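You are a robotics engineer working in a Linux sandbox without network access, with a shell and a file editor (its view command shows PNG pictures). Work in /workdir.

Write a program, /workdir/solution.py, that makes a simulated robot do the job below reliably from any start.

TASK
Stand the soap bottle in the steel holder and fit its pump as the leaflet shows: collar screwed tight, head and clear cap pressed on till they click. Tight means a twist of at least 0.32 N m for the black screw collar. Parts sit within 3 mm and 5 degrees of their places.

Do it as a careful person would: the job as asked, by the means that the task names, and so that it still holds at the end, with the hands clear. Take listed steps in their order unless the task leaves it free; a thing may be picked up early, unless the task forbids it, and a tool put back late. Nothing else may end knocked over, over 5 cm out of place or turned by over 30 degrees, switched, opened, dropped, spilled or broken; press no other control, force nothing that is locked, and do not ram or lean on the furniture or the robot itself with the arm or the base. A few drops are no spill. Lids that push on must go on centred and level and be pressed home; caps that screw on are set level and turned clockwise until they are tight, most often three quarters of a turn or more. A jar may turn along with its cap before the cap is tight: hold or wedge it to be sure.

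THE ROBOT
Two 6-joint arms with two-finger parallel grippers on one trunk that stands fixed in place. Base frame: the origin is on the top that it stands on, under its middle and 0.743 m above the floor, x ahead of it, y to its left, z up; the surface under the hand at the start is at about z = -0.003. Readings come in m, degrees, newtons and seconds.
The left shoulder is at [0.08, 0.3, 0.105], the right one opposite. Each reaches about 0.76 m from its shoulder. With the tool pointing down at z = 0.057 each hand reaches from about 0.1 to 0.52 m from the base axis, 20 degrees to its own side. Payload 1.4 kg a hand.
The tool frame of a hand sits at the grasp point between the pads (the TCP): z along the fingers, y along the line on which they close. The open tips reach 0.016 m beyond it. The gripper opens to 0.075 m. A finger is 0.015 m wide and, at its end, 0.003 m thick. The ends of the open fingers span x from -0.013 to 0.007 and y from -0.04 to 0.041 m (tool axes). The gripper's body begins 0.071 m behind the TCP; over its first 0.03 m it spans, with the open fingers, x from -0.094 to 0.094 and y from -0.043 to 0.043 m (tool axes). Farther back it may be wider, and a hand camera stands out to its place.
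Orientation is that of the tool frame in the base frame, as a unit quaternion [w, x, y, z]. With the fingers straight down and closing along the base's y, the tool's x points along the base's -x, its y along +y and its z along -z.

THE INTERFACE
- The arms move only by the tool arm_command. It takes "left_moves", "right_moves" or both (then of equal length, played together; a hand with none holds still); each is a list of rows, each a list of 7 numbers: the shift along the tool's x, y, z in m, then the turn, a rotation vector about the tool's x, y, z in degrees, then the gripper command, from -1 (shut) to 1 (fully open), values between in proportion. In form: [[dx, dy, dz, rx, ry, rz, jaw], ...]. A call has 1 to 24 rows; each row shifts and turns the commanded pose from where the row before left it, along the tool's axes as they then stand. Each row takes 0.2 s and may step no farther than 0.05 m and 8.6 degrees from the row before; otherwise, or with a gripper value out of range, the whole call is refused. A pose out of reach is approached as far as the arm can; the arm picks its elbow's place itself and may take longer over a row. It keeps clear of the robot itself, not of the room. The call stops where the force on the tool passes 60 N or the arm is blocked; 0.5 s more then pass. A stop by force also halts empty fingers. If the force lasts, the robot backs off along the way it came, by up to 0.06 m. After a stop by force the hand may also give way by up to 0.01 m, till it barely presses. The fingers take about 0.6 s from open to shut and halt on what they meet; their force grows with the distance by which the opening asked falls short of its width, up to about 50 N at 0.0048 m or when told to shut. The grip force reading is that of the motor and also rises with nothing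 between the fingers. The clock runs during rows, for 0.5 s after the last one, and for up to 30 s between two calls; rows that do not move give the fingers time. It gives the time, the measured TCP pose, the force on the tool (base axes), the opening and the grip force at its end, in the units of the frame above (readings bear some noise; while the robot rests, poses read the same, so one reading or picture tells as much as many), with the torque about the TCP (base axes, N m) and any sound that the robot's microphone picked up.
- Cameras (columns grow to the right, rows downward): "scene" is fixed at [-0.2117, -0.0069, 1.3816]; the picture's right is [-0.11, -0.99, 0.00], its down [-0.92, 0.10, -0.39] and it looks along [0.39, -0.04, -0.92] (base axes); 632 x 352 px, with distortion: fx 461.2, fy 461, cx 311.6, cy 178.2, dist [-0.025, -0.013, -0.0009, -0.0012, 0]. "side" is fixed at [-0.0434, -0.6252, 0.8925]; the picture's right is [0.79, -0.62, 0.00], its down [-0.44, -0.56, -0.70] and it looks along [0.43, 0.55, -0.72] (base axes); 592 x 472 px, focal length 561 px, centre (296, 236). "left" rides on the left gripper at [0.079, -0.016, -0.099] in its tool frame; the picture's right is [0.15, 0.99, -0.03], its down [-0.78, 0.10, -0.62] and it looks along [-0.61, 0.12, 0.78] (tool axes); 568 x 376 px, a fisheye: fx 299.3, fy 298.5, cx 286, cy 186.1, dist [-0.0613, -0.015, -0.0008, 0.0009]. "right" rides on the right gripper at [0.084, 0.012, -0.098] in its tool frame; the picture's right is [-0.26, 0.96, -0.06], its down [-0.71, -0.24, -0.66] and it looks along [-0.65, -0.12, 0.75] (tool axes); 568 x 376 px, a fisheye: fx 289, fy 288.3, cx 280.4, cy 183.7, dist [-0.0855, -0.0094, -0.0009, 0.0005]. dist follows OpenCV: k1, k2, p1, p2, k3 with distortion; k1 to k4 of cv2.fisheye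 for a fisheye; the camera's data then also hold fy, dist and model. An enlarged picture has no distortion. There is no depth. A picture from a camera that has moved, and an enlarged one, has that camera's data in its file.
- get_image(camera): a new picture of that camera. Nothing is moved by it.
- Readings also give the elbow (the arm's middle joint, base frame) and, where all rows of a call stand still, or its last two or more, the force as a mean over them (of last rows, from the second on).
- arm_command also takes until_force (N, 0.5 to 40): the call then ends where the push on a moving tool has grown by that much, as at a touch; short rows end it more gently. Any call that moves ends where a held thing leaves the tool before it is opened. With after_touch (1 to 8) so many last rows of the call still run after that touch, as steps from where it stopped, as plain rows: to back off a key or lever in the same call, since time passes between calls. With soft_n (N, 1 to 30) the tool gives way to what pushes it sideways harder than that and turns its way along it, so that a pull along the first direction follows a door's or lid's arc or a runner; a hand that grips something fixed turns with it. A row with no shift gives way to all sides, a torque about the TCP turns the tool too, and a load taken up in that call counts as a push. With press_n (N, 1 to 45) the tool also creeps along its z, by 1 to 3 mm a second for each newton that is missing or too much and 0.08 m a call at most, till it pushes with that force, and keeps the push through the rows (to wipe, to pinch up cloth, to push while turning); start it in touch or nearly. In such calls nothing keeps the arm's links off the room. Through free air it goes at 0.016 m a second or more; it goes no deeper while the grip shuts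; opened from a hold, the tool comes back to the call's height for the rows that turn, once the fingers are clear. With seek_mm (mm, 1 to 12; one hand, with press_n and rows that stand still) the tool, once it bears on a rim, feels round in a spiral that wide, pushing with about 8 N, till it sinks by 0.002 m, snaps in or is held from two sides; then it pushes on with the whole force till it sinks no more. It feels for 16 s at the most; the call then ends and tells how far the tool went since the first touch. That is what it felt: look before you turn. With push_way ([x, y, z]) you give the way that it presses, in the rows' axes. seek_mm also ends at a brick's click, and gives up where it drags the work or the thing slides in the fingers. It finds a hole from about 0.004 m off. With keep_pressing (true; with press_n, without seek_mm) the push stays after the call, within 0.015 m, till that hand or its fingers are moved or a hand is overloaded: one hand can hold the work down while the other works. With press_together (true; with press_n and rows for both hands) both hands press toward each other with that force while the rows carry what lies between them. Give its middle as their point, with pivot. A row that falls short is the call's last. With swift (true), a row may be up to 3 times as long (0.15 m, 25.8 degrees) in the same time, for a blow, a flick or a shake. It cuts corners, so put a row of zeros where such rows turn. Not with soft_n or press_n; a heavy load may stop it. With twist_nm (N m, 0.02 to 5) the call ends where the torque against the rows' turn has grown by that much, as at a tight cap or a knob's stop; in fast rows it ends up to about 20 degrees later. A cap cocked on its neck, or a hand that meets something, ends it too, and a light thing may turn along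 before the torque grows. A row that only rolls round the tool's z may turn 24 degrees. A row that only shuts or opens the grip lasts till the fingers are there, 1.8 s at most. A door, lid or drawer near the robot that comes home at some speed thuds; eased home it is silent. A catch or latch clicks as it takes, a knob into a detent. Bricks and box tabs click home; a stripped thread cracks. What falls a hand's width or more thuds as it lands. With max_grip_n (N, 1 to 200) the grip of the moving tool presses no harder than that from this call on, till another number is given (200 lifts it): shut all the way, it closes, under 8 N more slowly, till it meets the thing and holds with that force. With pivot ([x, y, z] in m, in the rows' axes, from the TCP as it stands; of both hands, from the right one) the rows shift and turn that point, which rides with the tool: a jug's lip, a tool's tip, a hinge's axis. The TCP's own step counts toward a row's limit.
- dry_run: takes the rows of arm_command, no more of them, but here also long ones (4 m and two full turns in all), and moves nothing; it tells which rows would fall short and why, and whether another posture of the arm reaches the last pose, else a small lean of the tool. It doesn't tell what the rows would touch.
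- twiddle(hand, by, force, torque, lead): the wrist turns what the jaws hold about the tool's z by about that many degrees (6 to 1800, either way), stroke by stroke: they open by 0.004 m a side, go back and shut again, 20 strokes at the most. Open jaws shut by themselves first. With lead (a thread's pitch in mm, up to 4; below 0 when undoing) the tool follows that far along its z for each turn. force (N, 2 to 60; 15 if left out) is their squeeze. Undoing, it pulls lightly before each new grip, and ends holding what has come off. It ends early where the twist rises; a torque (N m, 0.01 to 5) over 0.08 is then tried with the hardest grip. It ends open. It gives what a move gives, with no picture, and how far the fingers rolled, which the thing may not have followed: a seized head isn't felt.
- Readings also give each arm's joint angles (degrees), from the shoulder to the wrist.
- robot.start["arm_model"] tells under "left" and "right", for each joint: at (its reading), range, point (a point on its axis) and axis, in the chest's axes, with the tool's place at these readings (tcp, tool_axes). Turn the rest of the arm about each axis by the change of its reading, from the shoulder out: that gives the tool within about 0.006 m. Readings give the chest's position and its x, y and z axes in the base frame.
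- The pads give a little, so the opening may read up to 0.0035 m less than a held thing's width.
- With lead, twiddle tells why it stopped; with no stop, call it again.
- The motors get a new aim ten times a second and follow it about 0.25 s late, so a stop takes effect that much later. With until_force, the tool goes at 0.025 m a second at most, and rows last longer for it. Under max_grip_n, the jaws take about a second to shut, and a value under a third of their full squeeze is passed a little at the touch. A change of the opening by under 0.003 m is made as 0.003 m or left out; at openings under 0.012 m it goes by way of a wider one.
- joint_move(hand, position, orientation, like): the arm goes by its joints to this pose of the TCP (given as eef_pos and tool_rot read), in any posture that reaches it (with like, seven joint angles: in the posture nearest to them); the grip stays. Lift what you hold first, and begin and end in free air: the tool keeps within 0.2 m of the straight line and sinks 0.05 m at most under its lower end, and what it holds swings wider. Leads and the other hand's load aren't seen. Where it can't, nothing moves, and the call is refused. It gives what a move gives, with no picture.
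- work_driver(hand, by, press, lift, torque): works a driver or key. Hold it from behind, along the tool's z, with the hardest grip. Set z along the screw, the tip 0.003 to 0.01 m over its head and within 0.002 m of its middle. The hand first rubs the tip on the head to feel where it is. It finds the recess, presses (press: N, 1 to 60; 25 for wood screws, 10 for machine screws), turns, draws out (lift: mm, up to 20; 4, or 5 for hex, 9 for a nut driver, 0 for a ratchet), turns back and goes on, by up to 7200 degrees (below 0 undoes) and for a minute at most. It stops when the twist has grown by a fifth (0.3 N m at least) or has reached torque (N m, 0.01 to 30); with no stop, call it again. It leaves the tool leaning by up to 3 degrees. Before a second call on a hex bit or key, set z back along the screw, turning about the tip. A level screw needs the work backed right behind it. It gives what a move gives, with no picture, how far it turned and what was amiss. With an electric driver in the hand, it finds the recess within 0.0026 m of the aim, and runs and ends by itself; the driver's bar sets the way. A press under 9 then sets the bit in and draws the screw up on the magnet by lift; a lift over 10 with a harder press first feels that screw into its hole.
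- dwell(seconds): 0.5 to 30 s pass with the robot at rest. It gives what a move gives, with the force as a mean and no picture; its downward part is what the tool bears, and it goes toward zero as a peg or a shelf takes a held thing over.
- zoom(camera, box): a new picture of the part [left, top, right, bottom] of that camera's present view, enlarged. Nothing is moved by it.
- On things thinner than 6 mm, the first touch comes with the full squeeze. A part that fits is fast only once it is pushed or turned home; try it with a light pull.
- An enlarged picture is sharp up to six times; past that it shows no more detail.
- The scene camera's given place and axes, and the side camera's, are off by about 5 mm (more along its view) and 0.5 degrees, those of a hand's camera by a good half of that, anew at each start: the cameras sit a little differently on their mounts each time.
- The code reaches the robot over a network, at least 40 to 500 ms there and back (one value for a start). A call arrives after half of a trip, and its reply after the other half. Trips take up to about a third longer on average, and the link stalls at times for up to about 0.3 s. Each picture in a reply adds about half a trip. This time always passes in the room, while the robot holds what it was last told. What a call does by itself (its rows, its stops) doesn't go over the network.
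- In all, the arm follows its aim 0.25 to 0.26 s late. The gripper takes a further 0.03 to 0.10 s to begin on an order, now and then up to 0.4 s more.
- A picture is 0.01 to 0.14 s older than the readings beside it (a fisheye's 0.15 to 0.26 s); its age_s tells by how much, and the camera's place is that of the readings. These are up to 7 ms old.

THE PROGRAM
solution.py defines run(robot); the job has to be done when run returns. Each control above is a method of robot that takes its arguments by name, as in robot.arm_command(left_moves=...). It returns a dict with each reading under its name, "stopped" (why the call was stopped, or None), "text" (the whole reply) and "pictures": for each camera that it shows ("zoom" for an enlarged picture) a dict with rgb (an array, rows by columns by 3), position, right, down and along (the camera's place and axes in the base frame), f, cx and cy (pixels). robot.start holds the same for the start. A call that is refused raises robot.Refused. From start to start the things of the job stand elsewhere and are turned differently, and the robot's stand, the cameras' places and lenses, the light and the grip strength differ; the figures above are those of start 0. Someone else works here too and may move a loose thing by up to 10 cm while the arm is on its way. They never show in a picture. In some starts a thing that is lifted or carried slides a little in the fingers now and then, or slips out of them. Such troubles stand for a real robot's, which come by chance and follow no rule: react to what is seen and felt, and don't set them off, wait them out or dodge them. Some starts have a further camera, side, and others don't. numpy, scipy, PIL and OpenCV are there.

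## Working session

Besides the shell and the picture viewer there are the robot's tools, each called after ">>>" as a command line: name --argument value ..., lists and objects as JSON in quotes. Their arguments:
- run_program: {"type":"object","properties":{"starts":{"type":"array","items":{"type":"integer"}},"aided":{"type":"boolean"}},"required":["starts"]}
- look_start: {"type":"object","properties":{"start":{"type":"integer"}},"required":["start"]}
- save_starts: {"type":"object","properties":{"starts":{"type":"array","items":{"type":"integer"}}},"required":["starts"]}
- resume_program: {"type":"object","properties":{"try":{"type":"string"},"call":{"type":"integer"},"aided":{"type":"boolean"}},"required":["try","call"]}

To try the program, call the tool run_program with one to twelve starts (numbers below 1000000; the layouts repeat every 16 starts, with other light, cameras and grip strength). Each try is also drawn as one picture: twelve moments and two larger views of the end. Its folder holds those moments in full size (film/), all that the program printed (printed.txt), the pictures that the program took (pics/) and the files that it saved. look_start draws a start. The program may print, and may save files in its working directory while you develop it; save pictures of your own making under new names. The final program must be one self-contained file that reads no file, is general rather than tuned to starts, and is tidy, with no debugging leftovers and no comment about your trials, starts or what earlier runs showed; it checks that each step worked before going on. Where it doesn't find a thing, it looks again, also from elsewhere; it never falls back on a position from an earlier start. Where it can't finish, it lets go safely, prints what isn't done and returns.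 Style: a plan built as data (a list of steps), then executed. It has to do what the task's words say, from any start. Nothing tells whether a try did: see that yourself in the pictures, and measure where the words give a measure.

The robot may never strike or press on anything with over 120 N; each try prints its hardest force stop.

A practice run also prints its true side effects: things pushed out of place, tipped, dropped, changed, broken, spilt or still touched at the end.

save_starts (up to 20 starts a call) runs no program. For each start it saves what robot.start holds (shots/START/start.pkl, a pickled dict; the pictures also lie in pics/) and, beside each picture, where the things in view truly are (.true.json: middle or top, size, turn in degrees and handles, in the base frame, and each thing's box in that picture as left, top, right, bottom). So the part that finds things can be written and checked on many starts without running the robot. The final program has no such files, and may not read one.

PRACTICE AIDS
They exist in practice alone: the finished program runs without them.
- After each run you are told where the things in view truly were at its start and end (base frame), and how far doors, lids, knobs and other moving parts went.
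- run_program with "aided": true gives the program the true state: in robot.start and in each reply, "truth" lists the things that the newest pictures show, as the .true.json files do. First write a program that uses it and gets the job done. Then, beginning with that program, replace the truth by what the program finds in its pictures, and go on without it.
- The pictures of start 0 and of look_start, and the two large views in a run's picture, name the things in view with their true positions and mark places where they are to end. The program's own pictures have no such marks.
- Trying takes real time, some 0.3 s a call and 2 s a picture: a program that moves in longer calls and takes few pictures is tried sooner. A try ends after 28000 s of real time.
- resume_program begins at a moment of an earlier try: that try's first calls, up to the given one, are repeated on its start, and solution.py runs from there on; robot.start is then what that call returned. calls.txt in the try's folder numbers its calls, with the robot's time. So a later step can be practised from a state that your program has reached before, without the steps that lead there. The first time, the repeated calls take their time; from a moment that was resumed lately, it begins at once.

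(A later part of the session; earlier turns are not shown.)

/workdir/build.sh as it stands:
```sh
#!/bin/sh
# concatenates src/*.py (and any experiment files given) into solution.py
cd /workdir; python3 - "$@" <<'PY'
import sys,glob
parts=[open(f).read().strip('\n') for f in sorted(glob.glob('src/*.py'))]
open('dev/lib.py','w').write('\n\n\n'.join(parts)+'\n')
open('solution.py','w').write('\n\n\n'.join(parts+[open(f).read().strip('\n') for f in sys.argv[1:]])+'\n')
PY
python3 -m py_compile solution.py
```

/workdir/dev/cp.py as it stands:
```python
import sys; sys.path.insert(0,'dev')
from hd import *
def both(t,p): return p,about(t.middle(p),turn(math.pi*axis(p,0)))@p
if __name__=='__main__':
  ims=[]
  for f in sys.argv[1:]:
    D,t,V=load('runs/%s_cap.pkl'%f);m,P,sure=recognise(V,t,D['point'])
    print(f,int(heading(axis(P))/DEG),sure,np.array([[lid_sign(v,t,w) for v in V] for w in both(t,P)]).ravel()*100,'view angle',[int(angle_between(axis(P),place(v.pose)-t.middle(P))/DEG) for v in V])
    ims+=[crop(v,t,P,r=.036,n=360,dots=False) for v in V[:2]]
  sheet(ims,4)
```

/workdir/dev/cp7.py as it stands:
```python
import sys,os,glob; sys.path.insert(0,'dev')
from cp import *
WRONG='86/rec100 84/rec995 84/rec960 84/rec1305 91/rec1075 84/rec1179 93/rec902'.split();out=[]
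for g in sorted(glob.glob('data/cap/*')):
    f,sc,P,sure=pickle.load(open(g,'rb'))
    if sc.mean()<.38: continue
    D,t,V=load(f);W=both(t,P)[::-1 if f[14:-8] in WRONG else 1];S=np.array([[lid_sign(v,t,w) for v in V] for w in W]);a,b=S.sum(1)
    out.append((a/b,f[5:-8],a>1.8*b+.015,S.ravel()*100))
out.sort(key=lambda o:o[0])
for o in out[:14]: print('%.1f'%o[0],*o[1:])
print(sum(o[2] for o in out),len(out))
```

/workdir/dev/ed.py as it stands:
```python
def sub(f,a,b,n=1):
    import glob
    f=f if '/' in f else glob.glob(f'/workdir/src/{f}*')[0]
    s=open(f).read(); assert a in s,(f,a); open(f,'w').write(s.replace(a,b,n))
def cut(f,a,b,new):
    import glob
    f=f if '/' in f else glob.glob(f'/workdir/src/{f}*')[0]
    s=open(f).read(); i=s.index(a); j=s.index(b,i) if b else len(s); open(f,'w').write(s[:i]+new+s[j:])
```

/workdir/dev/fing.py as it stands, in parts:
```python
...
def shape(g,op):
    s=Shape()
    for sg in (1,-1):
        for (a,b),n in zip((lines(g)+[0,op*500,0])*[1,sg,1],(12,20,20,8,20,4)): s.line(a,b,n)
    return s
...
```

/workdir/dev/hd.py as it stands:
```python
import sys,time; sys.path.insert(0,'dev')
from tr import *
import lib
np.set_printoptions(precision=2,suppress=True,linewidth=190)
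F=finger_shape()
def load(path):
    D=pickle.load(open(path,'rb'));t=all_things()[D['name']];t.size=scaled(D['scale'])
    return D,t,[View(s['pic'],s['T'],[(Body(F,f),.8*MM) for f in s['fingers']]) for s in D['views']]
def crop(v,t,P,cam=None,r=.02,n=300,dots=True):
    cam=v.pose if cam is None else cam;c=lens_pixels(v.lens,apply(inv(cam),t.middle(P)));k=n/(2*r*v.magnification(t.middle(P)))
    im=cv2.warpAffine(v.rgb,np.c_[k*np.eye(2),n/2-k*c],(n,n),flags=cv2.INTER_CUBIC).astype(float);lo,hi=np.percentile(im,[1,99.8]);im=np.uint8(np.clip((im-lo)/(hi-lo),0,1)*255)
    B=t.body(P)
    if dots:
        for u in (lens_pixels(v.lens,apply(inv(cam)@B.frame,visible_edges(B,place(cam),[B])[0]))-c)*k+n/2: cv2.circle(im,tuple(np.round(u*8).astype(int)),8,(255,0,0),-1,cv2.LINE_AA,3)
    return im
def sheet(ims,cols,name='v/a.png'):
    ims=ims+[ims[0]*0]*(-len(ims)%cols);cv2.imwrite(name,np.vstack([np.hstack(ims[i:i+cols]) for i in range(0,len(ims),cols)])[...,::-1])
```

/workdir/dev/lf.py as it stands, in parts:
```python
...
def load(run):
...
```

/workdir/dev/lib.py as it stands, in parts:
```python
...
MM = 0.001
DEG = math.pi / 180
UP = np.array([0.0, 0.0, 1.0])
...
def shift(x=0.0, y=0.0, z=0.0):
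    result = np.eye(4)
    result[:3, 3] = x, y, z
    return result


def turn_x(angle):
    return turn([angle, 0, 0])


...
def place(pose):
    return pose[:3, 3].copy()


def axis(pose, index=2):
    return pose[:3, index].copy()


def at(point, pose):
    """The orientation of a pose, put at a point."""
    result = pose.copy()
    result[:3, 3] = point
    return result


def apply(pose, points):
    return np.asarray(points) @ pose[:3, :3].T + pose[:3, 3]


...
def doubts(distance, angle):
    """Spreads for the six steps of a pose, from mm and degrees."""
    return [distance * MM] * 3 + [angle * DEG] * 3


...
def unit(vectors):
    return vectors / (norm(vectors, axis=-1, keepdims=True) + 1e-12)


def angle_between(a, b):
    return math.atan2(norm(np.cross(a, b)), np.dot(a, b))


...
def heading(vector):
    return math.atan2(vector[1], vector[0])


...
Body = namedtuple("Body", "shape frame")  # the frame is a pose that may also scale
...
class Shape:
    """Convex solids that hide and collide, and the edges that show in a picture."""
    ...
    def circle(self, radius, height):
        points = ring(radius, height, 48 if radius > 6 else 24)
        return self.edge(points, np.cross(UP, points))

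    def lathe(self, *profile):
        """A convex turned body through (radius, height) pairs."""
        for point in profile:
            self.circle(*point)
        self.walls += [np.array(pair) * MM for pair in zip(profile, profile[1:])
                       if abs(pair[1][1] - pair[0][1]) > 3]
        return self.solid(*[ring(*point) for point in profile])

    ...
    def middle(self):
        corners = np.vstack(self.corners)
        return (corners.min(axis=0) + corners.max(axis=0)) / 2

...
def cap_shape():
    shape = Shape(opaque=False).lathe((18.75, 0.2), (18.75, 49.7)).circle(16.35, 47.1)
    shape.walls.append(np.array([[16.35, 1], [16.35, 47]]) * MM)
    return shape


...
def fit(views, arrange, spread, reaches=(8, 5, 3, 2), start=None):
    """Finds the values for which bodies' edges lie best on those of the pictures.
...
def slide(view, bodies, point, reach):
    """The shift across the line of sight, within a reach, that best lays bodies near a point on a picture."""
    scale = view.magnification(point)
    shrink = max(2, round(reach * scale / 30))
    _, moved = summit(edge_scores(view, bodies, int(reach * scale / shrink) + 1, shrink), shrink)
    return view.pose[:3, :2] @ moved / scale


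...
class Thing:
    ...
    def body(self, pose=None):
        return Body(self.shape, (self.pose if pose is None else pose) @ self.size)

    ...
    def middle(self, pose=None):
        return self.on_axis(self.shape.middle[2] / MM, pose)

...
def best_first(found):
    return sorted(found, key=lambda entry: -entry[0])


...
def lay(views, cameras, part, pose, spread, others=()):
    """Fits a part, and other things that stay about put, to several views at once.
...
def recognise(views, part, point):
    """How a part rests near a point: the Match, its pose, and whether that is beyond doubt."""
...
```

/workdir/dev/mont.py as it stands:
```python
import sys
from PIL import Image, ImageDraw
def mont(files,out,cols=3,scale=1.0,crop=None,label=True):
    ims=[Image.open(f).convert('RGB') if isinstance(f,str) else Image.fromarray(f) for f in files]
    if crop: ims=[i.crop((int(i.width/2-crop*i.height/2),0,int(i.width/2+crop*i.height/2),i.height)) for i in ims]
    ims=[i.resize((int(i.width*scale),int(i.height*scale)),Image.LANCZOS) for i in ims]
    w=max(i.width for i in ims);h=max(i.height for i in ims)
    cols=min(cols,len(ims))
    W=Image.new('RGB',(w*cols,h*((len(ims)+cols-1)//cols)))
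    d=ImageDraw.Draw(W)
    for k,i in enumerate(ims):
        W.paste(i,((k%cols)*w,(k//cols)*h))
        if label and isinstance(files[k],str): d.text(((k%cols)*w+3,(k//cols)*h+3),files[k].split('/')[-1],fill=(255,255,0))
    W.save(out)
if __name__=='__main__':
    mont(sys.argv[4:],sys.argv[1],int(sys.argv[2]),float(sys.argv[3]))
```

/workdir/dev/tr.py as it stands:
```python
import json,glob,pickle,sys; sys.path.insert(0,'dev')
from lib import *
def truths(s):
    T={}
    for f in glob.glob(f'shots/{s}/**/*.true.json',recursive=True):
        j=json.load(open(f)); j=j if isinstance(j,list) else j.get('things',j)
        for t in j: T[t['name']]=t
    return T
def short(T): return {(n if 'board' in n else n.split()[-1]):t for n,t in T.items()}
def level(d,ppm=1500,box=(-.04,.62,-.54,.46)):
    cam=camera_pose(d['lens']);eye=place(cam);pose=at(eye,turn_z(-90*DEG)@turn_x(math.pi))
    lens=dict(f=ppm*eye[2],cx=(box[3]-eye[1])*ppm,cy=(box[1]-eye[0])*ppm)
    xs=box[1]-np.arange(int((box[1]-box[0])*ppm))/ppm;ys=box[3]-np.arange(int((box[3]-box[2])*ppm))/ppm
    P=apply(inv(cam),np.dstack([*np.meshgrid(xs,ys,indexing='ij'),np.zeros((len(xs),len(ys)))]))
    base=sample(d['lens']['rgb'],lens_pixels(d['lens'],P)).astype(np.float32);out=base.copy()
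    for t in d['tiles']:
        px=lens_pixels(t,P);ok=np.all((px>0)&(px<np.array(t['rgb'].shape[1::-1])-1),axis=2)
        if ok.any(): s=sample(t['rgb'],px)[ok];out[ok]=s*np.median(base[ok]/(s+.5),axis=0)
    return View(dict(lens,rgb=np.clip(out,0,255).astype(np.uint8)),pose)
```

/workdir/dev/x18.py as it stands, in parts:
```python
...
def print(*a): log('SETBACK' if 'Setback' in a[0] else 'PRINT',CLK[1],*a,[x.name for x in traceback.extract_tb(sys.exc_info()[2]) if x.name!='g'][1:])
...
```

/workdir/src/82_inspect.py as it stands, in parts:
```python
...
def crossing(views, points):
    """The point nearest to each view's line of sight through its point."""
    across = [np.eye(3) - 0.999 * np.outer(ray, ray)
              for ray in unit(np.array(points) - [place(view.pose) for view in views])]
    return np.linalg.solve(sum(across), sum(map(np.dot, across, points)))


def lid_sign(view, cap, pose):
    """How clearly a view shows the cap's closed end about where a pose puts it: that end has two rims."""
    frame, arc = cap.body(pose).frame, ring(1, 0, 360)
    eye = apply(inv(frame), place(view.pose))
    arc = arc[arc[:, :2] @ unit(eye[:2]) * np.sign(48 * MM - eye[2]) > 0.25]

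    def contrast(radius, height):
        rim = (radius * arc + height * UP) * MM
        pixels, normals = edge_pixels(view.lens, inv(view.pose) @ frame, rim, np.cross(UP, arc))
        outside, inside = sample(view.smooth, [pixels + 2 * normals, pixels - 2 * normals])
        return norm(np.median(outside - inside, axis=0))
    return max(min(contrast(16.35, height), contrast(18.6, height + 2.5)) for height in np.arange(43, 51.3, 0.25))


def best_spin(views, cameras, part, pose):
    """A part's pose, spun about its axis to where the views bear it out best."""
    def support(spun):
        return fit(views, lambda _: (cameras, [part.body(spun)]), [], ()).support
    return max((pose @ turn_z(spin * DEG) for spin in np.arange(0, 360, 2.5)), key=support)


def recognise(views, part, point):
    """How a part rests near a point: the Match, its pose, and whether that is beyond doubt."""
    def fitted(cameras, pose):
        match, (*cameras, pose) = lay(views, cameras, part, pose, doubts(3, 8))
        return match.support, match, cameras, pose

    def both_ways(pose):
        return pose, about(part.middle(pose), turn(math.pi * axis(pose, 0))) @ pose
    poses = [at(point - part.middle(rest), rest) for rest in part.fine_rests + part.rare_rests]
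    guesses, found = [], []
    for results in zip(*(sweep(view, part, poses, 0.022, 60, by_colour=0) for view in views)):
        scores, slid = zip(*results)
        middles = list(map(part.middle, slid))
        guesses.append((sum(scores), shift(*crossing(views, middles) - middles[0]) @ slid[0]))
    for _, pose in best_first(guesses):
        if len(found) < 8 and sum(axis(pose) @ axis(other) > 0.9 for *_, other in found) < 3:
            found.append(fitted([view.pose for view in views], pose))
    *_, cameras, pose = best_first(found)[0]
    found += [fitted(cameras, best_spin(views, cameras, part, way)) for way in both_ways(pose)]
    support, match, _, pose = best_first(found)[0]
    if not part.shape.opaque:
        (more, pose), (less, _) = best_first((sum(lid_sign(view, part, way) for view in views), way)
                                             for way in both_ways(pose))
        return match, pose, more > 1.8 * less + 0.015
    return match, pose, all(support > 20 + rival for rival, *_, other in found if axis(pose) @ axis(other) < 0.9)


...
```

```bash
cd /workdir
cat > dev/cp8.py <<'E'
import sys,os,glob; sys.path.insert(0,'dev')
from cp import *
def shp():
    s=cap_shape();return s.circle(16.35,.5)
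F_=sorted(glob.glob('runs/057_start84/rec*_cap.pkl'))+['runs/057_start%s_cap.pkl'%x for x in '86/rec100 91/rec1075 93/rec902 85/rec102 87/rec911'.split()]
for f in F_[int(sys.argv[1])::2]:
    D,t,V=load(f);o=[]
    for k in (0,1):
        if k: t.shape=shp()
        m,P,sure=recognise(V,t,D['point']);o.append('%.2f s%3d %s h%4d t%d %s'%(m.score,m.support,'S' if sure else '-',heading(axis(P))/DEG,angle_between(axis(P),UP)/DEG,((t.middle(P)-D['truth']['centre'])*1000).round().astype(int)))
    print(f[14:-8],' | '.join(o),flush=True)
E
(OMP_NUM_THREADS=1 python3 dev/cp8.py 0 & OMP_NUM_THREADS=1 python3 dev/cp8.py 1; wait) | sort
```

```text
84/rec1084 0.43 s 45 - h  81 t88 [ 5 -4 -3] | 0.43 s 46 - h -98 t91 [ 5 -4 -3]
84/rec1092 0.28 s -7 - h  86 t83 [ 5 -1 -8] | 0.28 s -8 - h  86 t83 [ 5 -1 -8]
84/rec1121 0.30 s  4 S h 111 t89 [-151  399  -22] | 0.30 s  2 - h-158 t88 [-142  418  -21]
84/rec1133 0.37 s 27 - h -98 t91 [ 6 -2 -5] | 0.40 s 35 S h -98 t92 [ 7 -1 -4]
84/rec1141 0.34 s 25 S h  81 t88 [ 4 -2 -4] | 0.33 s 16 S h  81 t90 [ 3 -2 -2]
84/rec1154 0.28 s -3 S h -91 t82 [-314  506   -2] | 0.28 s -3 S h -91 t82 [-314  506   -2]
84/rec1179 0.54 s 85 - h -98 t89 [ 0 -1 -1] | 0.54 s 84 - h -98 t89 [ 0 -1 -1]
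84/rec1264 0.26 s-11 S h-163 t78 [-44 131  93] | 0.27 s -8 S h-164 t80 [-45 129  95]
84/rec1292 0.38 s 32 - h 153 t86 [ 1 -2 -3] | 0.38 s 32 - h -26 t93 [ 1 -2 -3]
84/rec1300 0.39 s 50 - h -24 t93 [ 3 -3 -3] | 0.38 s 43 - h -24 t93 [ 3 -3 -4]
84/rec1305 0.45 s 83 - h -26 t91 [ 1  0 -6] | 0.48 s 98 - h -27 t90 [ 2  0 -6]
84/rec1409 0.36 s 23 - h 175 t3 [ 1 -6  6] | 0.35 s 21 - h 174 t3 [ 1 -6  6]
84/rec1436 0.43 s 49 S h-161 t176 [ 4 -3 -3] | 0.43 s 51 S h-162 t176 [ 4 -3 -3]
84/rec1444 0.39 s 53 - h 152 t177 [ 3 -1 -2] | 0.40 s 58 - h 154 t177 [ 3 -1 -2]
84/rec1478 0.53 s 80 S h  47 t90 [ 5  0 -1] | 0.53 s 80 S h  47 t90 [ 5  0 -1]
84/rec875 0.52 s 83 S h -94 t90 [ 2  1 -2] | 0.52 s 83 S h -94 t90 [ 2  1 -2]
84/rec960 0.43 s 50 S h -95 t90 [ 7 -5 -2] | 0.43 s 49 S h -95 t90 [ 7 -4 -2]
84/rec968 0.36 s 37 S h -95 t89 [ 5 -3 -5] | 0.36 s 36 S h -95 t90 [ 5 -3 -5]
84/rec97 0.65 s127 S h -94 t89 [ 2  1 -1] | 0.65 s126 S h -94 t89 [ 2  1 -1]
84/rec995 0.40 s 36 - h -93 t91 [ 1  1 -3] | 0.39 s 36 - h -93 t91 [ 1  1 -3]
85/rec102 0.46 s 59 - h -15 t89 [18  6 -2] | 0.45 s 59 - h 164 t90 [18  6 -2]
86/rec100 0.53 s 87 S h -87 t90 [-1  4 -4] | 0.54 s 88 S h -87 t90 [-2  5 -2]
87/rec911 0.66 s133 - h -12 t90 [ 2  2 -2] | 0.65 s130 - h -12 t90 [ 2  2 -2]
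91/rec1075 0.49 s 69 S h-101 t89 [-8 -5  1] | 0.49 s 69 S h-101 t89 [-8 -5  1]
93/rec902 0.47 s 64 - h   0 t90 [ 4  2 -2] | 0.49 s 73 - h-179 t90 [ 4  3 -4]
```

```bash
cd /workdir && cat dev/m.py; python3 dev/m.py 57_84 1 0.9 107 110 126
```

```text
import sys,glob; sys.path.insert(0,'dev')
from mont import mont
r,s=sys.argv[1].split('_');d=glob.glob(f'runs/{int(r):03d}_start{s}')[0]
mont([glob.glob(f'{d}/m{int(k):03d}_*')[0] for k in sys.argv[4:]],'v/a.png',int(sys.argv[2]),float(sys.argv[3]))
```

View /workdir/v/a.png

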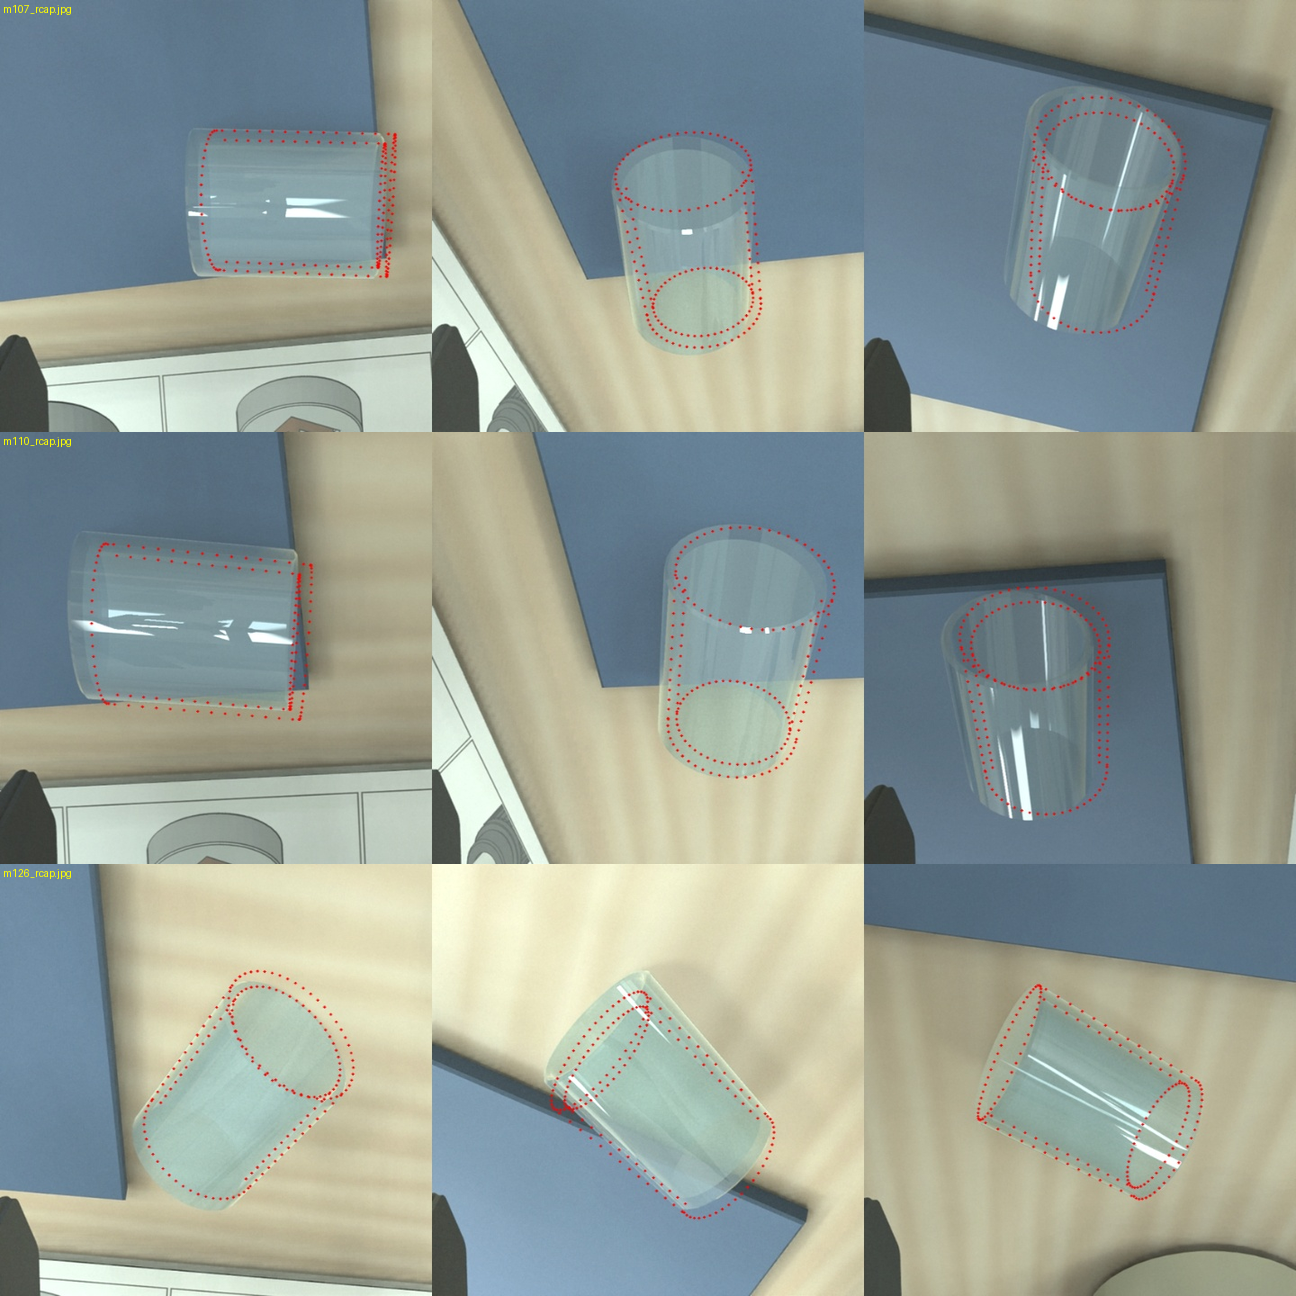

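```bash
cd /workdir && cat src/70_bench.py; grep -n "def resect" -A16 src/80_calib.py src/75_survey.py | cut -d- -f3-; grep -n "LANDMARKS =" src/*.py
```

```text
# ---------------------------------------------------------------- the table and ways across it

ROOMY = 0.04  # more room than this is as good as any


def gaps_to(bodies, obstacles, levels=()):
    """The room that bodies have, beyond their berths, over each level and to each obstacle."""
    points = np.vstack([apply(body.frame, body.shape.skin) for body in bodies])
    berths = np.concatenate([np.full(len(body.shape.skin), body.shape.berth) for body in bodies])
    gaps = [np.min(points[:, 2] - berths) - level for level in levels]
    for shape, frame in obstacles:
        local = apply(inv(frame), points)
        near = norm(local - shape.middle, axis=1) < shape.radius + ROOMY + berths
        gaps.append(np.min(shape.gaps(local[near]) - berths[near]) if near.any() else ROOMY)
    return np.minimum(gaps, ROOMY)


def within_limits(q):
    return np.clip(q, Chain.LOW + 3 * DEG, Chain.HIGH - 3 * DEG)


def detour(clear, start, goal):
    """Grows ways at random from two postures, mostly upward, till they meet: the stops to the goal."""
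    dice = np.random.default_rng(0)
    outs, backs = [[start]], [[goal]]
    for ways, others in ((outs, backs), (backs, outs)) * 100:
        way = ways[dice.integers(len(ways))]
        q = within_limits(way[-1] + dice.uniform(0, 0.5) * (Chain.RAISED - way[-1] + dice.normal(0, 0.6, 6)))
        if clear([way[-1], q]):
            ways.append([*way, q])
            others.sort(key=lambda other: -norm(other[-1] - q))
            if clear([q, others[-1][-1]]):
                return outs[-1][1:] + backs[-1][::-1]
    return None


class Bench:
    """The robot and all that is known about the table before it."""

    def __init__(self, robot):
        self.robot = robot
        self.arms = [Arm(robot, name) for name in ("left", "right")]
        self.cameras = {name: camera_pose(picture) for name, picture in robot.start["pictures"].items()
                        if name in ("scene", "side")}
        bases = [arm.chain.base for arm in self.arms]
        self.stand, self.fence = Body(stand_shape(bases), np.eye(4)), Body(fence_shape(bases), np.eye(4))
        self.things = all_things()
        self.stack = [self.things["holder"]]  # what is put together so far, from the bottom up
        self.table, self.scale = 0.0, 1.0
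        self.leeway = 0.0  # how much of their berths the hands give up for a part that is hard to get at

    def other(self, arm):
        return self.arms[arm is self.arms[0]]

    def nearest_first(self, point):
        """The arms; one that has had mishaps counts as farther off."""
        return sorted(self.arms, key=lambda arm: norm(arm.chain.base - point) + 0.22 * len(arm.mishaps))

    def resting(self, but=()):
        """The things whose places are known and that no hand holds."""
        left_out = [*but, *(arm.load for arm in self.arms)]
        return [thing for thing in self.things.values()
                if thing.pose is not None and thing not in left_out]

    @property
    def floor(self):
        """The height to travel and look above: clear of small parts, and of whatever is missing."""
        heights = [thing.heights(np.eye(4))[1] for thing in self.things.values()
                   if thing.pose is None and thing.name != "leaflet"]
        return self.table + max([0.045, *heights])

    def ground(self, point):
        """The point of the table or of a board that lies under a point."""
        boards = [thing for thing in self.resting() if thing.name in ("rack", "board")]
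        low = np.array([*point[:2], self.table + 2 * MM])
        raised = any(board.shape.gaps(apply(inv(board.body().frame), [low]))[0] < 0 for board in boards)
        return np.array([*point[:2], self.table + raised * 7.6 * MM * self.scale])

    def obstacles(self, arm, but=()):
        other = self.other(arm)
        held = [other.load.body(other.tool @ other.hold)] if other.load else []
        return [*(thing.body() for thing in self.resting(but)), self.stand, self.fence,
                *other.bodies(other.q, other.opening), *held]

    def halo(self):
        """More room round the leaflet, which stands where the outstretched arms are least exact."""
        return [thing.body(thing.pose @ shift(side * 0.035, -0.03, 0.02))
                for thing in self.resting() if thing.name == "leaflet" for side in (-1, 1)]

    def rooms(self, arm, q, obstacles, opening=None, laden=False):
        """An arm's room in a posture, with its load if laden: over the floor, over the table,
        to each obstacle and to itself."""
        upper, *bodies = arm.bodies(q, arm.opening if opening is None else opening)
        tool = bodies[2].frame
        if laden and arm.load:
            bodies.append(arm.load.body(tool @ arm.hold))
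        camera = apply(tool @ arm.mount, [[0, 0, -0.02]])
        own = min(link.shape.gaps(apply(inv(link.frame), camera))[0] for link in (upper, bodies[0]))
        ahead = (place(tool @ inv(Chain.TOOL)) - arm.chain.base) @ axis(turn_z(q[0]), 0)
        return np.r_[gaps_to(bodies, obstacles, (self.floor, self.table)), gaps_to(bodies[2:], [upper]),
                     own - 0.03, ahead - 0.02]

    def room(self, arm, q, obstacles, opening=None, laden=False):
        """The least of these, the floor aside."""
        return self.rooms(arm, q, obstacles, opening, laden)[1:].min()

    def route(self, arm, goal, winding=False):
        """Postures to pass on the way to a goal: the lowest way that keeps clear.

        What is close at one of its ends may be close near that end.
        """
        obstacles = self.obstacles(arm) + self.halo()
        ends = [(q, self.rooms(arm, q, obstacles, laden=True)) for q in (arm.q, goal)]

        def tilt(q):
            return angle_between(axis(arm.tool_at(q) @ arm.hold), UP)

        def passable(q, wanted):
            if arm.load and arm.load.name == "bottle" and tilt(q) > max(tilt(arm.q), tilt(goal)) + 18 * DEG:
                return False
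            eased = [rooms - 2 * MM + (4 * wanted - np.minimum(rooms, 0)) * norm(q - end) for end, rooms in ends]
            return np.all(self.rooms(arm, q, obstacles, laden=True) > np.minimum(wanted, np.minimum(*eased)))

        def clear(stops, wanted=0.008):
            return all(passable(q, wanted) for start, end in zip(stops, stops[1:])
                       for q in arm.spaced(start, end, 0.5)[::-1])
        lifts = [(0, 0), (6, 0), (12, 0), (20, 0), (8, 12), (30, 0), (15, 20), (25, 30), (45, 15)]
        for wanted, (up, back) in itertools.product((0.035, 0.02, 0.008), lifts):
            lift = np.array([0, -back, -up, up + back, 0, 0]) * DEG
            stops = [*(within_limits(q + lift) for q, _ in ends if up), goal]
            if clear([arm.q, *stops], wanted):
                return stops
        if winding:
            return detour(functools.partial(clear, wanted=0.02), arm.q, goal) or detour(clear, arm.q, goal)
        return None

    def draw_up(self, arm):
        """Lifts a hand a little, unless that brings it closer to something; False if it doesn't."""
        obstacles, q = self.obstacles(arm), arm.joints(arm.above(arm.tool, 0.025))
        wanted = min(self.room(arm, arm.q, obstacles, laden=True) - 3 * MM, 0.01)
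        if q is None or self.room(arm, q, obstacles, laden=True) < wanted:
            return False
        arm.rise(0.025)
        return True

    def travel(self, arm, goal):
        """Takes an arm to a posture through free air."""
        for _ in range(4):
            stops = self.route(arm, goal, winding=True)
            if stops or not self.draw_up(arm):
                break
        if stops is None:
            raise Setback(f"there is no clear way for the {arm.name} arm")
        for stop in stops:
            arm.follow(arm.spaced(arm.q, stop, 0.5 if arm.load else 1.0))

    def park(self, *arms):
        """Raises arms and turns them to their own sides, one that has a free way there first."""
        away = [arm for arm in arms if arm.away]
        for winding in (True, False) * (len(away) > 1):
            away.sort(key=lambda arm: self.route(arm, arm.parked, winding) is None)
        for arm in away:
            self.travel(arm, arm.parked)
        for arm in arms:
            arm.drift = np.eye(4)

    def look_from(self, arm, point, distances, cost, avoid=()):
        """Aims a hand's camera at a point, along the free line of sight whose cost is least.

        It takes the first of the distances that it can; False if there is none.
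        """
        lens, options = place(arm.mount), []
        arm.grip(arm.WIDEST)
        sight = unit([0.02, 0, 0.016] - lens)
        for swing, lean, roll in itertools.product(range(-120, 121, 15), range(0, 76, 15), range(-90, 91, 45)):
            tool = hand_pose((0, 0, 0), arm.bearing(point) + swing * DEG, lean * DEG, roll * DEG)
            q = arm.joints(at(point - apply(tool, lens + distances[0] * sight), tool), 3 * DEG)
            if q is not None:
                effort = 0.12 * norm(q[4:]) + 0.05 * norm(q - arm.q) + 0.5 * arm.distrust(q)
                options.append((cost(apply(tool, sight)) + effort, q))
        obstacles, halo = self.obstacles(arm) + list(avoid), self.halo()
        for _, q in sorted(options, key=lambda option: option[0]):
            eye = place(arm.tool_at(q) @ arm.mount)
            near = point + 0.045 * unit(eye - point)
            if (self.rooms(arm, q, obstacles + halo).min() > 0.018
                    and not any(shape.hides(apply(inv(frame), [near]), apply(inv(frame), eye), 6 * MM)[0]
                                for shape, frame in obstacles) and self.route(arm, q)):
                self.travel(arm, q)
                return True
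        return len(distances) > 1 and self.look_from(arm, point, distances[1:], cost, avoid)

    def view(self, arm, point, radius, subjects):
        """A hand's view of some things; all else that is known may hide them."""
        view = arm.view(point, radius)
        other = self.other(arm)
        view.fixtures = [(thing.body(), 1.5 * MM) for thing in self.resting(subjects)
                         if thing.name not in ("board", "leaflet")]
        view.fixtures += [(body, 1.5 * MM) for body in other.bodies(other.q, other.opening)[3:]]
        if arm.load and arm.load not in subjects:
            view.riders.append((arm.load.body(inv(arm.mount) @ arm.hold), 2 * MM))
        return view


def slanted(facing, descent):
    """A cost for lines of sight: how far they are off the one with that heading and descent."""
    return functools.partial(angle_between, axis(turn_z(facing) @ turn_y(descent), 0))
src/80_calib.py:3:def resect(view, bodies, point, distance, angle):
    """Corrects a view's camera, about a point, till it sees bodies where they are: a Match."""
    start = np.r_[-slide(view, bodies, point, 3 * distance * MM), 0, 0, 0]
    reaches = [4 + 5 * angle] * 3 + [4 + 2 * angle] * 2 + [5, 4, 3, 2]
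    return fit([view], lambda values: ([about(point, from_steps(values)) @ view.pose], bodies),
               doubts(distance, angle), reaches, start)


def find_mount(arm, views):
    """Finds where a hand's camera sits, from views that show its wide open fingers."""
    found = []
    for view in views:
        view.pose, view.riders = arm.mount, []
        fingers = both_fingers(finger_edges(), np.eye(4), arm.opening)
        found.append(resect(view, fingers, np.zeros(3), 3.5, 0.3).values)
    arm.mount = from_steps(np.median(found, axis=0)) @ arm.mount

src/75_survey.py:4:LANDMARKS = ("holder", "rack", "board")
```

```bash
cd /workdir && cp src/82_inspect.py /tmp/82_old.py && python3 - <<'E'
import sys; sys.path.insert(0,'dev')
from ed import *
sub('82','def lid_sign(view, cap, pose):','''def reconcile(views, part, pose, reach):
    """Slides a part over each view by itself: cameras, moved as little as may be, and a pose that suits all."""
    middle = part.middle(pose)
    points = [middle + slide(view, [part.body(pose)], middle, reach) for view in views]
    common = crossing(views, points)
    rays = [unit(point - place(view.pose)) for view, point in zip(views, points)]
    return ([shift(*np.cross(ray, np.cross(common - point, ray))) @ view.pose
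             for view, point, ray in zip(views, points, rays)], shift(*common - middle) @ pose)


def lid_sign(view, camera, cap, pose):''')
sub('82','''    eye = apply(inv(frame), place(view.pose))
    arc =''','''    eye = apply(inv(frame), place(camera))
    arc =''')
sub('82','inv(view.pose) @ frame, rim, np.cross(UP, arc))','inv(camera) @ frame, rim, np.cross(UP, arc))')
cut('82','''    found += [fitted(cameras, best_spin(views, cameras, part, way)) for way in both_ways(pose)]''','''    return match, pose, all(''','''    for way in both_ways(pose):
        for start, moved in ((cameras, way), reconcile(views, part, way, 8 * MM)):
            found.append(fitted(start, best_spin(views, start, part, moved)))
    support, match, cameras, pose = best_first(found)[0]
    if not part.shape.opaque:
        (more, pose), (less, _) = best_first((sum(lid_sign(*seen, part, way) for seen in zip(views, cameras)), way)
                                             for way in both_ways(pose))
        return match, pose, more > 1.8 * less + 0.015
''')
E
./build.sh; cat > dev/cp8.py <<'E'
import sys,os,glob; sys.path.insert(0,'dev')
from cp import *
F_=sorted(glob.glob('runs/057_start84/rec*_cap.pkl'))+['runs/057_start%s_cap.pkl'%x for x in '86/rec100 91/rec1075 93/rec902 85/rec102 87/rec911'.split()]
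for f in F_[int(sys.argv[1])::2]:
    D,t,V=load(f);t0=time.time()
    m,P,sure=recognise(V,t,D['point'])
    print(f[14:-8],'%.2f s%3d %s h%4d t%d %s %.1fs'%(m.score,m.support,'S' if sure else '-',heading(axis(P))/DEG,angle_between(axis(P),UP)/DEG,((t.middle(P)-D['truth']['centre'])*1000).round().astype(int),time.time()-t0),m.scores.ravel(),flush=True)
E
(OMP_NUM_THREADS=1 python3 dev/cp8.py 0 & OMP_NUM_THREADS=1 python3 dev/cp8.py 1; wait) | sort
```

```text
84/rec1084 0.50 s 72 S h -98 t90 [ 4 -5 -3] 1.7s [0.4  0.56]
84/rec1092 0.29 s -3 - h -91 t99 [ 6 -2 -6] 2.8s [0.29 0.3  0.24]
84/rec1121 0.30 s  4 S h 111 t89 [-151  399  -22] 1.8s [0.31 0.28]
84/rec1133 0.48 s 62 S h -98 t91 [ 4 -5 -3] 1.8s [0.37 0.54]
84/rec1141 0.50 s103 S h -98 t89 [ 2 -4 -3] 2.6s [0.52 0.53 0.39]
84/rec1154 0.30 s  4 S h -91 t81 [-313  508   -2] 1.7s [0.3  0.29]
84/rec1179 0.54 s 85 - h -98 t89 [ 0 -1 -1] 1.7s [0.59 0.48]
84/rec1264 0.27 s -9 S h-163 t79 [-45 134  88] 1.7s [0.25 0.27]
84/rec1292 0.53 s 86 S h -27 t90 [ 2 -2 -2] 1.9s [0.57 0.47]
84/rec1300 0.49 s105 S h -27 t90 [ 3 -3 -3] 2.7s [0.49 0.4  0.52]
84/rec1305 0.52 s121 - h -27 t90 [ 2 -1 -7] 2.7s [0.44 0.54 0.51]
84/rec1409 0.65 s131 S h-111 t178 [ 1 -7  0] 1.7s [0.63 0.64]
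84/rec1436 0.45 s 55 S h-129 t178 [ 4 -3 -4] 1.8s [0.43 0.44]
84/rec1444 0.54 s132 S h-117 t178 [ 2 -1 -2] 2.6s [0.56 0.44 0.56]
84/rec1478 0.54 s 82 S h  46 t91 [ 5  0 -1] 2.0s [0.65 0.41]
84/rec875 0.52 s 83 S h -94 t90 [ 2  1 -2] 1.8s [0.5  0.51]
84/rec960 0.48 s 67 S h -94 t90 [ 5 -5 -2] 1.9s [0.39 0.53]
84/rec968 0.40 s 58 S h -95 t90 [ 4 -3 -5] 2.6s [0.38 0.48 0.3 ]
84/rec97 0.65 s127 S h -94 t89 [ 2  1 -1] 1.8s [0.71 0.57]
84/rec995 0.50 s 70 S h -95 t89 [ 0 -2 -3] 2.1s [0.6  0.38]
85/rec102 0.46 s 59 - h -15 t89 [18  6 -2] 1.9s [0.53 0.36]
86/rec100 0.60 s112 S h -87 t90 [-2  2 -3] 2.1s [0.63 0.54]
87/rec911 0.66 s133 S h -12 t90 [ 2  2 -2] 1.9s [0.69 0.6 ]
91/rec1075 0.49 s 69 S h-101 t89 [-8 -5  1] 2.1s [0.56 0.4 ]
93/rec902 0.47 s 64 S h-179 t89 [ 4  2 -2] 1.9s [0.43 0.48]
```

```bash
cd /workdir && cat > dev/co.py <<'E'
import sys,os,glob; sys.path.insert(0,'dev')
from hd import *
ims=[]
for f in sys.argv[1:]:
    D,t,V=load(glob.glob('runs/%s_*.pkl'%f)[0])
    m,P,sure=recognise(V,t,D['point'])
    print(f,'%.2f s%3d %s t%d/%d %s'%(m.score,m.support,'S' if sure else '-',angle_between(axis(P),UP)/DEG,D['truth']['tilt'],((t.middle(P)-D['truth']['centre'])*1000).round().astype(int)),m.scores.ravel(),flush=True)
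    ims+=[crop(v,t,P,r=.03,n=360,dots=k) for v in V[:2] for k in(0,1)]
sheet(ims,4)
E
python3 dev/co.py 057_start92/rec615 057_start92/rec775 057_start92/rec850; ls runs/05[137]_*/rec*.pkl | sed 's/.*_//' | sort | uniq -c
```

```text
057_start92/rec615 0.59 s109 - t179/180 [ 5 -3 -4] [0.55 0.6 ]
057_start92/rec775 0.51 s125 S t1/180 [ 4 -3  0] [0.5 0.5]
057_start92/rec850 0.50 s119 - t11/180 [ 3 -2  1] [0.46 0.52]
    118 cap.pkl
     75 collar.pkl
    104 head.pkl
```

View /workdir/v/a.png

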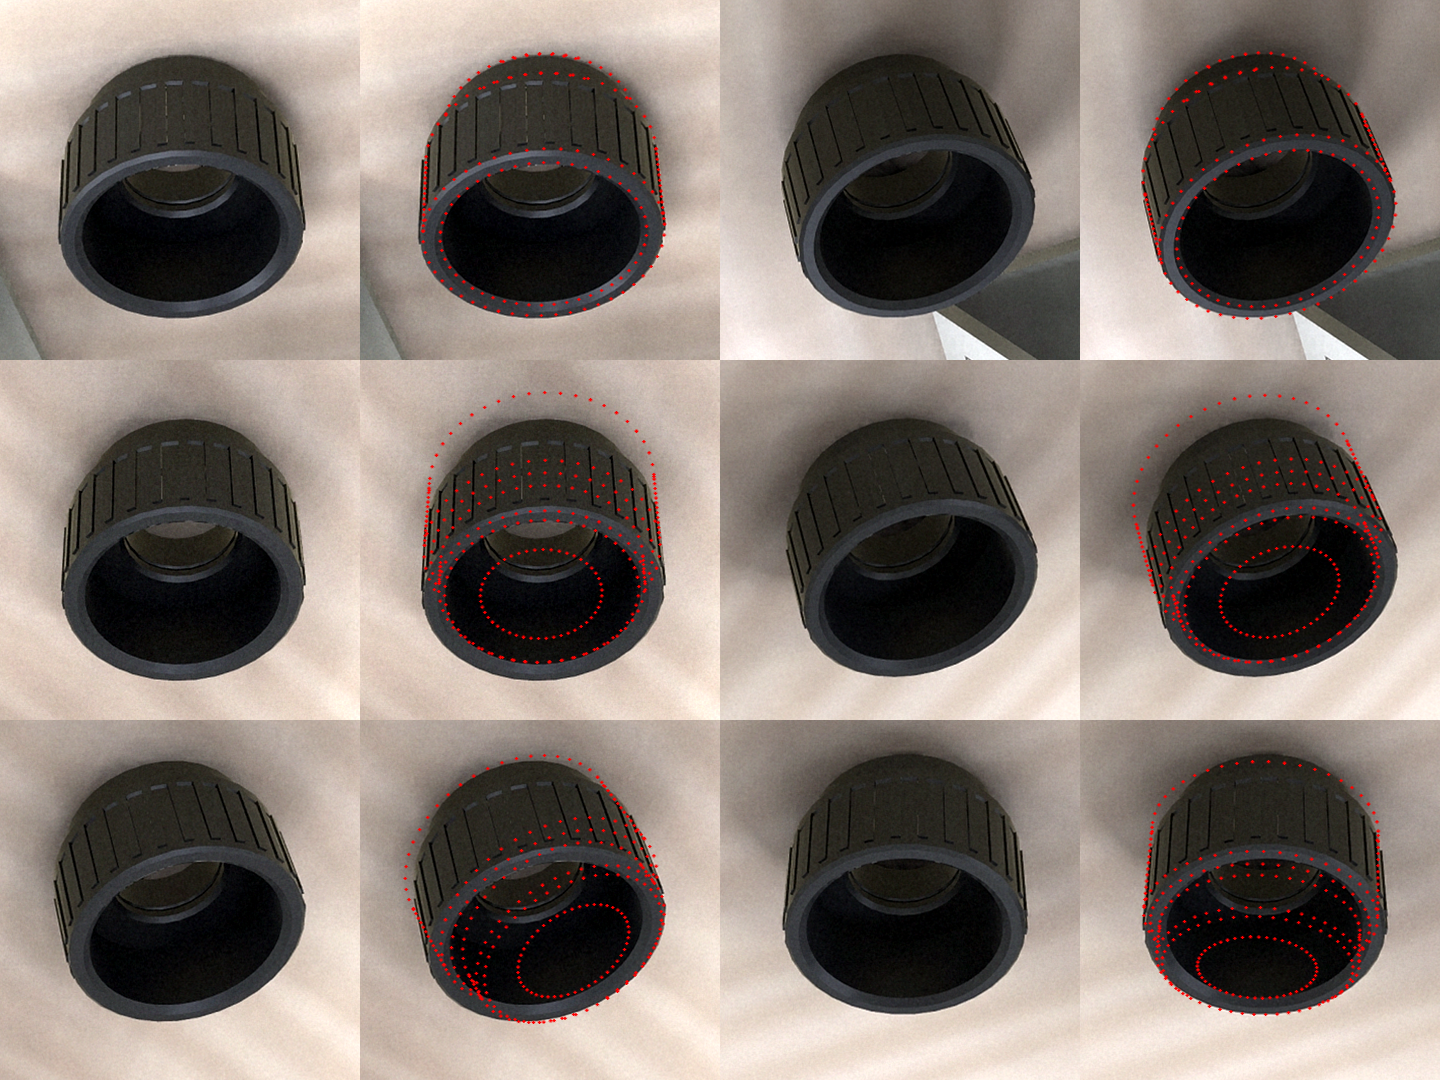

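```bash
cd /workdir && cat > dev/co2.py <<'E'
import sys,os,glob; sys.path.insert(0,'dev')
from hd import *
S=[]
for k in (615,775,850):
    D,t,V=load('runs/057_start92/rec%d_collar.pkl'%k);t.fine_rests=[]
    t.shape=Shape().lathe((18.7, 0.3), (18.7, 17), (17.5, 18.4)).circle(15, 0.3).lathe((15.95, 19.3), (15.95, 25.05), (15, 26)).circle(9.4, 26)
    P=at(np.array(D['truth']['centre'])+[.004,-.003,.011],turn_x(math.pi))
    m,(*cams,P)=lay(V,*[x for c,p in [reconcile(V,t,P,.008)] for x in (c,t,p)],doubts(3,3));print(m.score,m.support,t.size[0,0])
    S.append([fit(V,lambda _:(cams,[Body(Shape().circle(r,.3),t.body(P).frame)]),[],()).score for r in np.arange(14,19.3,.25)])
for r,s in zip(np.arange(14,19.3,.25),np.mean(S,0)): print('%.2f:%.2f'%(r,s),end=' ')
E
python3 dev/co2.py; grep -n "def nearest_edges" -A22 src/30_view.py; grep -n "def smooth" -B1 -A10 src/30_view.py;  grep -n "class View" -A22 src/30_view.py
```

```text
0.6559176807449528 131.84220042967294 1.0266458620134096
0.635027495477036 123.94492586720997 1.0266458620134096
0.6247774180034491 124.1419769152865 1.0266458620134096
14.00:0.38 14.25:0.33 14.50:0.31 14.75:0.47 15.00:0.64 15.25:0.45 15.50:0.24 15.75:0.29 16.00:0.32 16.25:0.28 16.50:0.28 16.75:0.35 17.00:0.41 17.25:0.39 17.50:0.33 17.75:0.27 18.00:0.26 18.25:0.31 18.50:0.50 18.75:0.67 19.00:0.50 19.25:0.32 97:    def nearest_edges(self, pixels, normals, reach):
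98-        """For each pixel, how far along its normal the likeliest edge lies, and how clear it is."""
99-        steps = np.arange(-int(reach) - 2, int(reach) + 3)
100-        along = normals[:, ::-1] * [1, -1]
101-        profiles = np.mean([sample(self.smooth, (pixels + side * along)[:, None]
102-                                   + steps[:, None] * normals[:, None])
103-                            for side in (-3, -1, 1, 3)], axis=0)
104-        slope = norm(profiles[:, 2:] - profiles[:, :-2], axis=2)
105-        before, here, after = slope[:, :-2], slope[:, 1:-1], slope[:, 2:]
106-        peak = 0.5 * (before - after) / np.minimum(before - 2 * here + after, -1e-6)
107-        offsets = steps[2:-2] + np.clip(peak, -0.5, 0.5)
108-        clear = here ** 2 / (here ** 2 + 0.03 ** 2) * ((here >= before) & (here >= after))
109-        best = np.arange(len(pixels)), np.argmax(clear * np.exp(-(offsets / reach) ** 2), axis=1)
110-        return offsets[best], clear[best] * self.holds(pixels)
111-
112-    def edge_maps(self, shrink):
113-        """For each direction, where the shrunk picture has a thin edge across it (0 to 255)."""
114-        if shrink not in self.maps:
115-            direction, clear = thin_edges(*steepest(shrunk(self.tones, shrink)))
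116-            self.maps[shrink], full = [], 255 * shrunk(self.open, shrink)
117-            for index in range(self.DIRECTIONS):
118-                off = wrap(direction - index * math.pi / self.DIRECTIONS, math.pi)
119-                facing = cv2.GaussianBlur(clear * np.exp(-(off / (20 * DEG)) ** 2), (0, 0), 0.9)
37:class View:
38-    """A picture with the pose of its camera, and the edges in it."""
39-
40-    DIRECTIONS = 12
41-
42-    def __init__(self, picture, pose, riders=(), fixtures=()):
43-        """Riders move with the camera and fixtures don't; both hide things, each with a margin."""
44-        self.lens, self.pose, self.rgb = picture, pose, picture["rgb"]
45-        self.riders, self.fixtures, self.maps = list(riders), list(fixtures), {}
46-        self.size = np.array(self.rgb.shape[1::-1])
47-        self.tones = np.log(self.rgb.astype(np.float32) + np.float32(0.15 * self.rgb.mean() + 4))
48-        self.smooth = cv2.GaussianBlur(self.tones, (0, 0), 0.9)
49-        self.ground_tone = np.median(self.tones[::4, ::4], axis=(0, 1))
50-        self.open = np.ones(self.rgb.shape[:2], np.float32)
51-
52-    def blank(self, bodies, margin):
53-        """Leaves what the bodies cover out of later searches; of flat ones, just their rims."""
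54-        for body in bodies:
55-            for corners in body.shape.corners:
56-                if apply(inv(self.pose) @ body.frame, corners)[:, 2].min() < 0.02:
57-                    continue
58-                pixels = np.clip(self.pixels(apply(body.frame, corners)), -9000, 9000)
59-                outline = cv2.convexHull(pixels.astype(np.int32))
```

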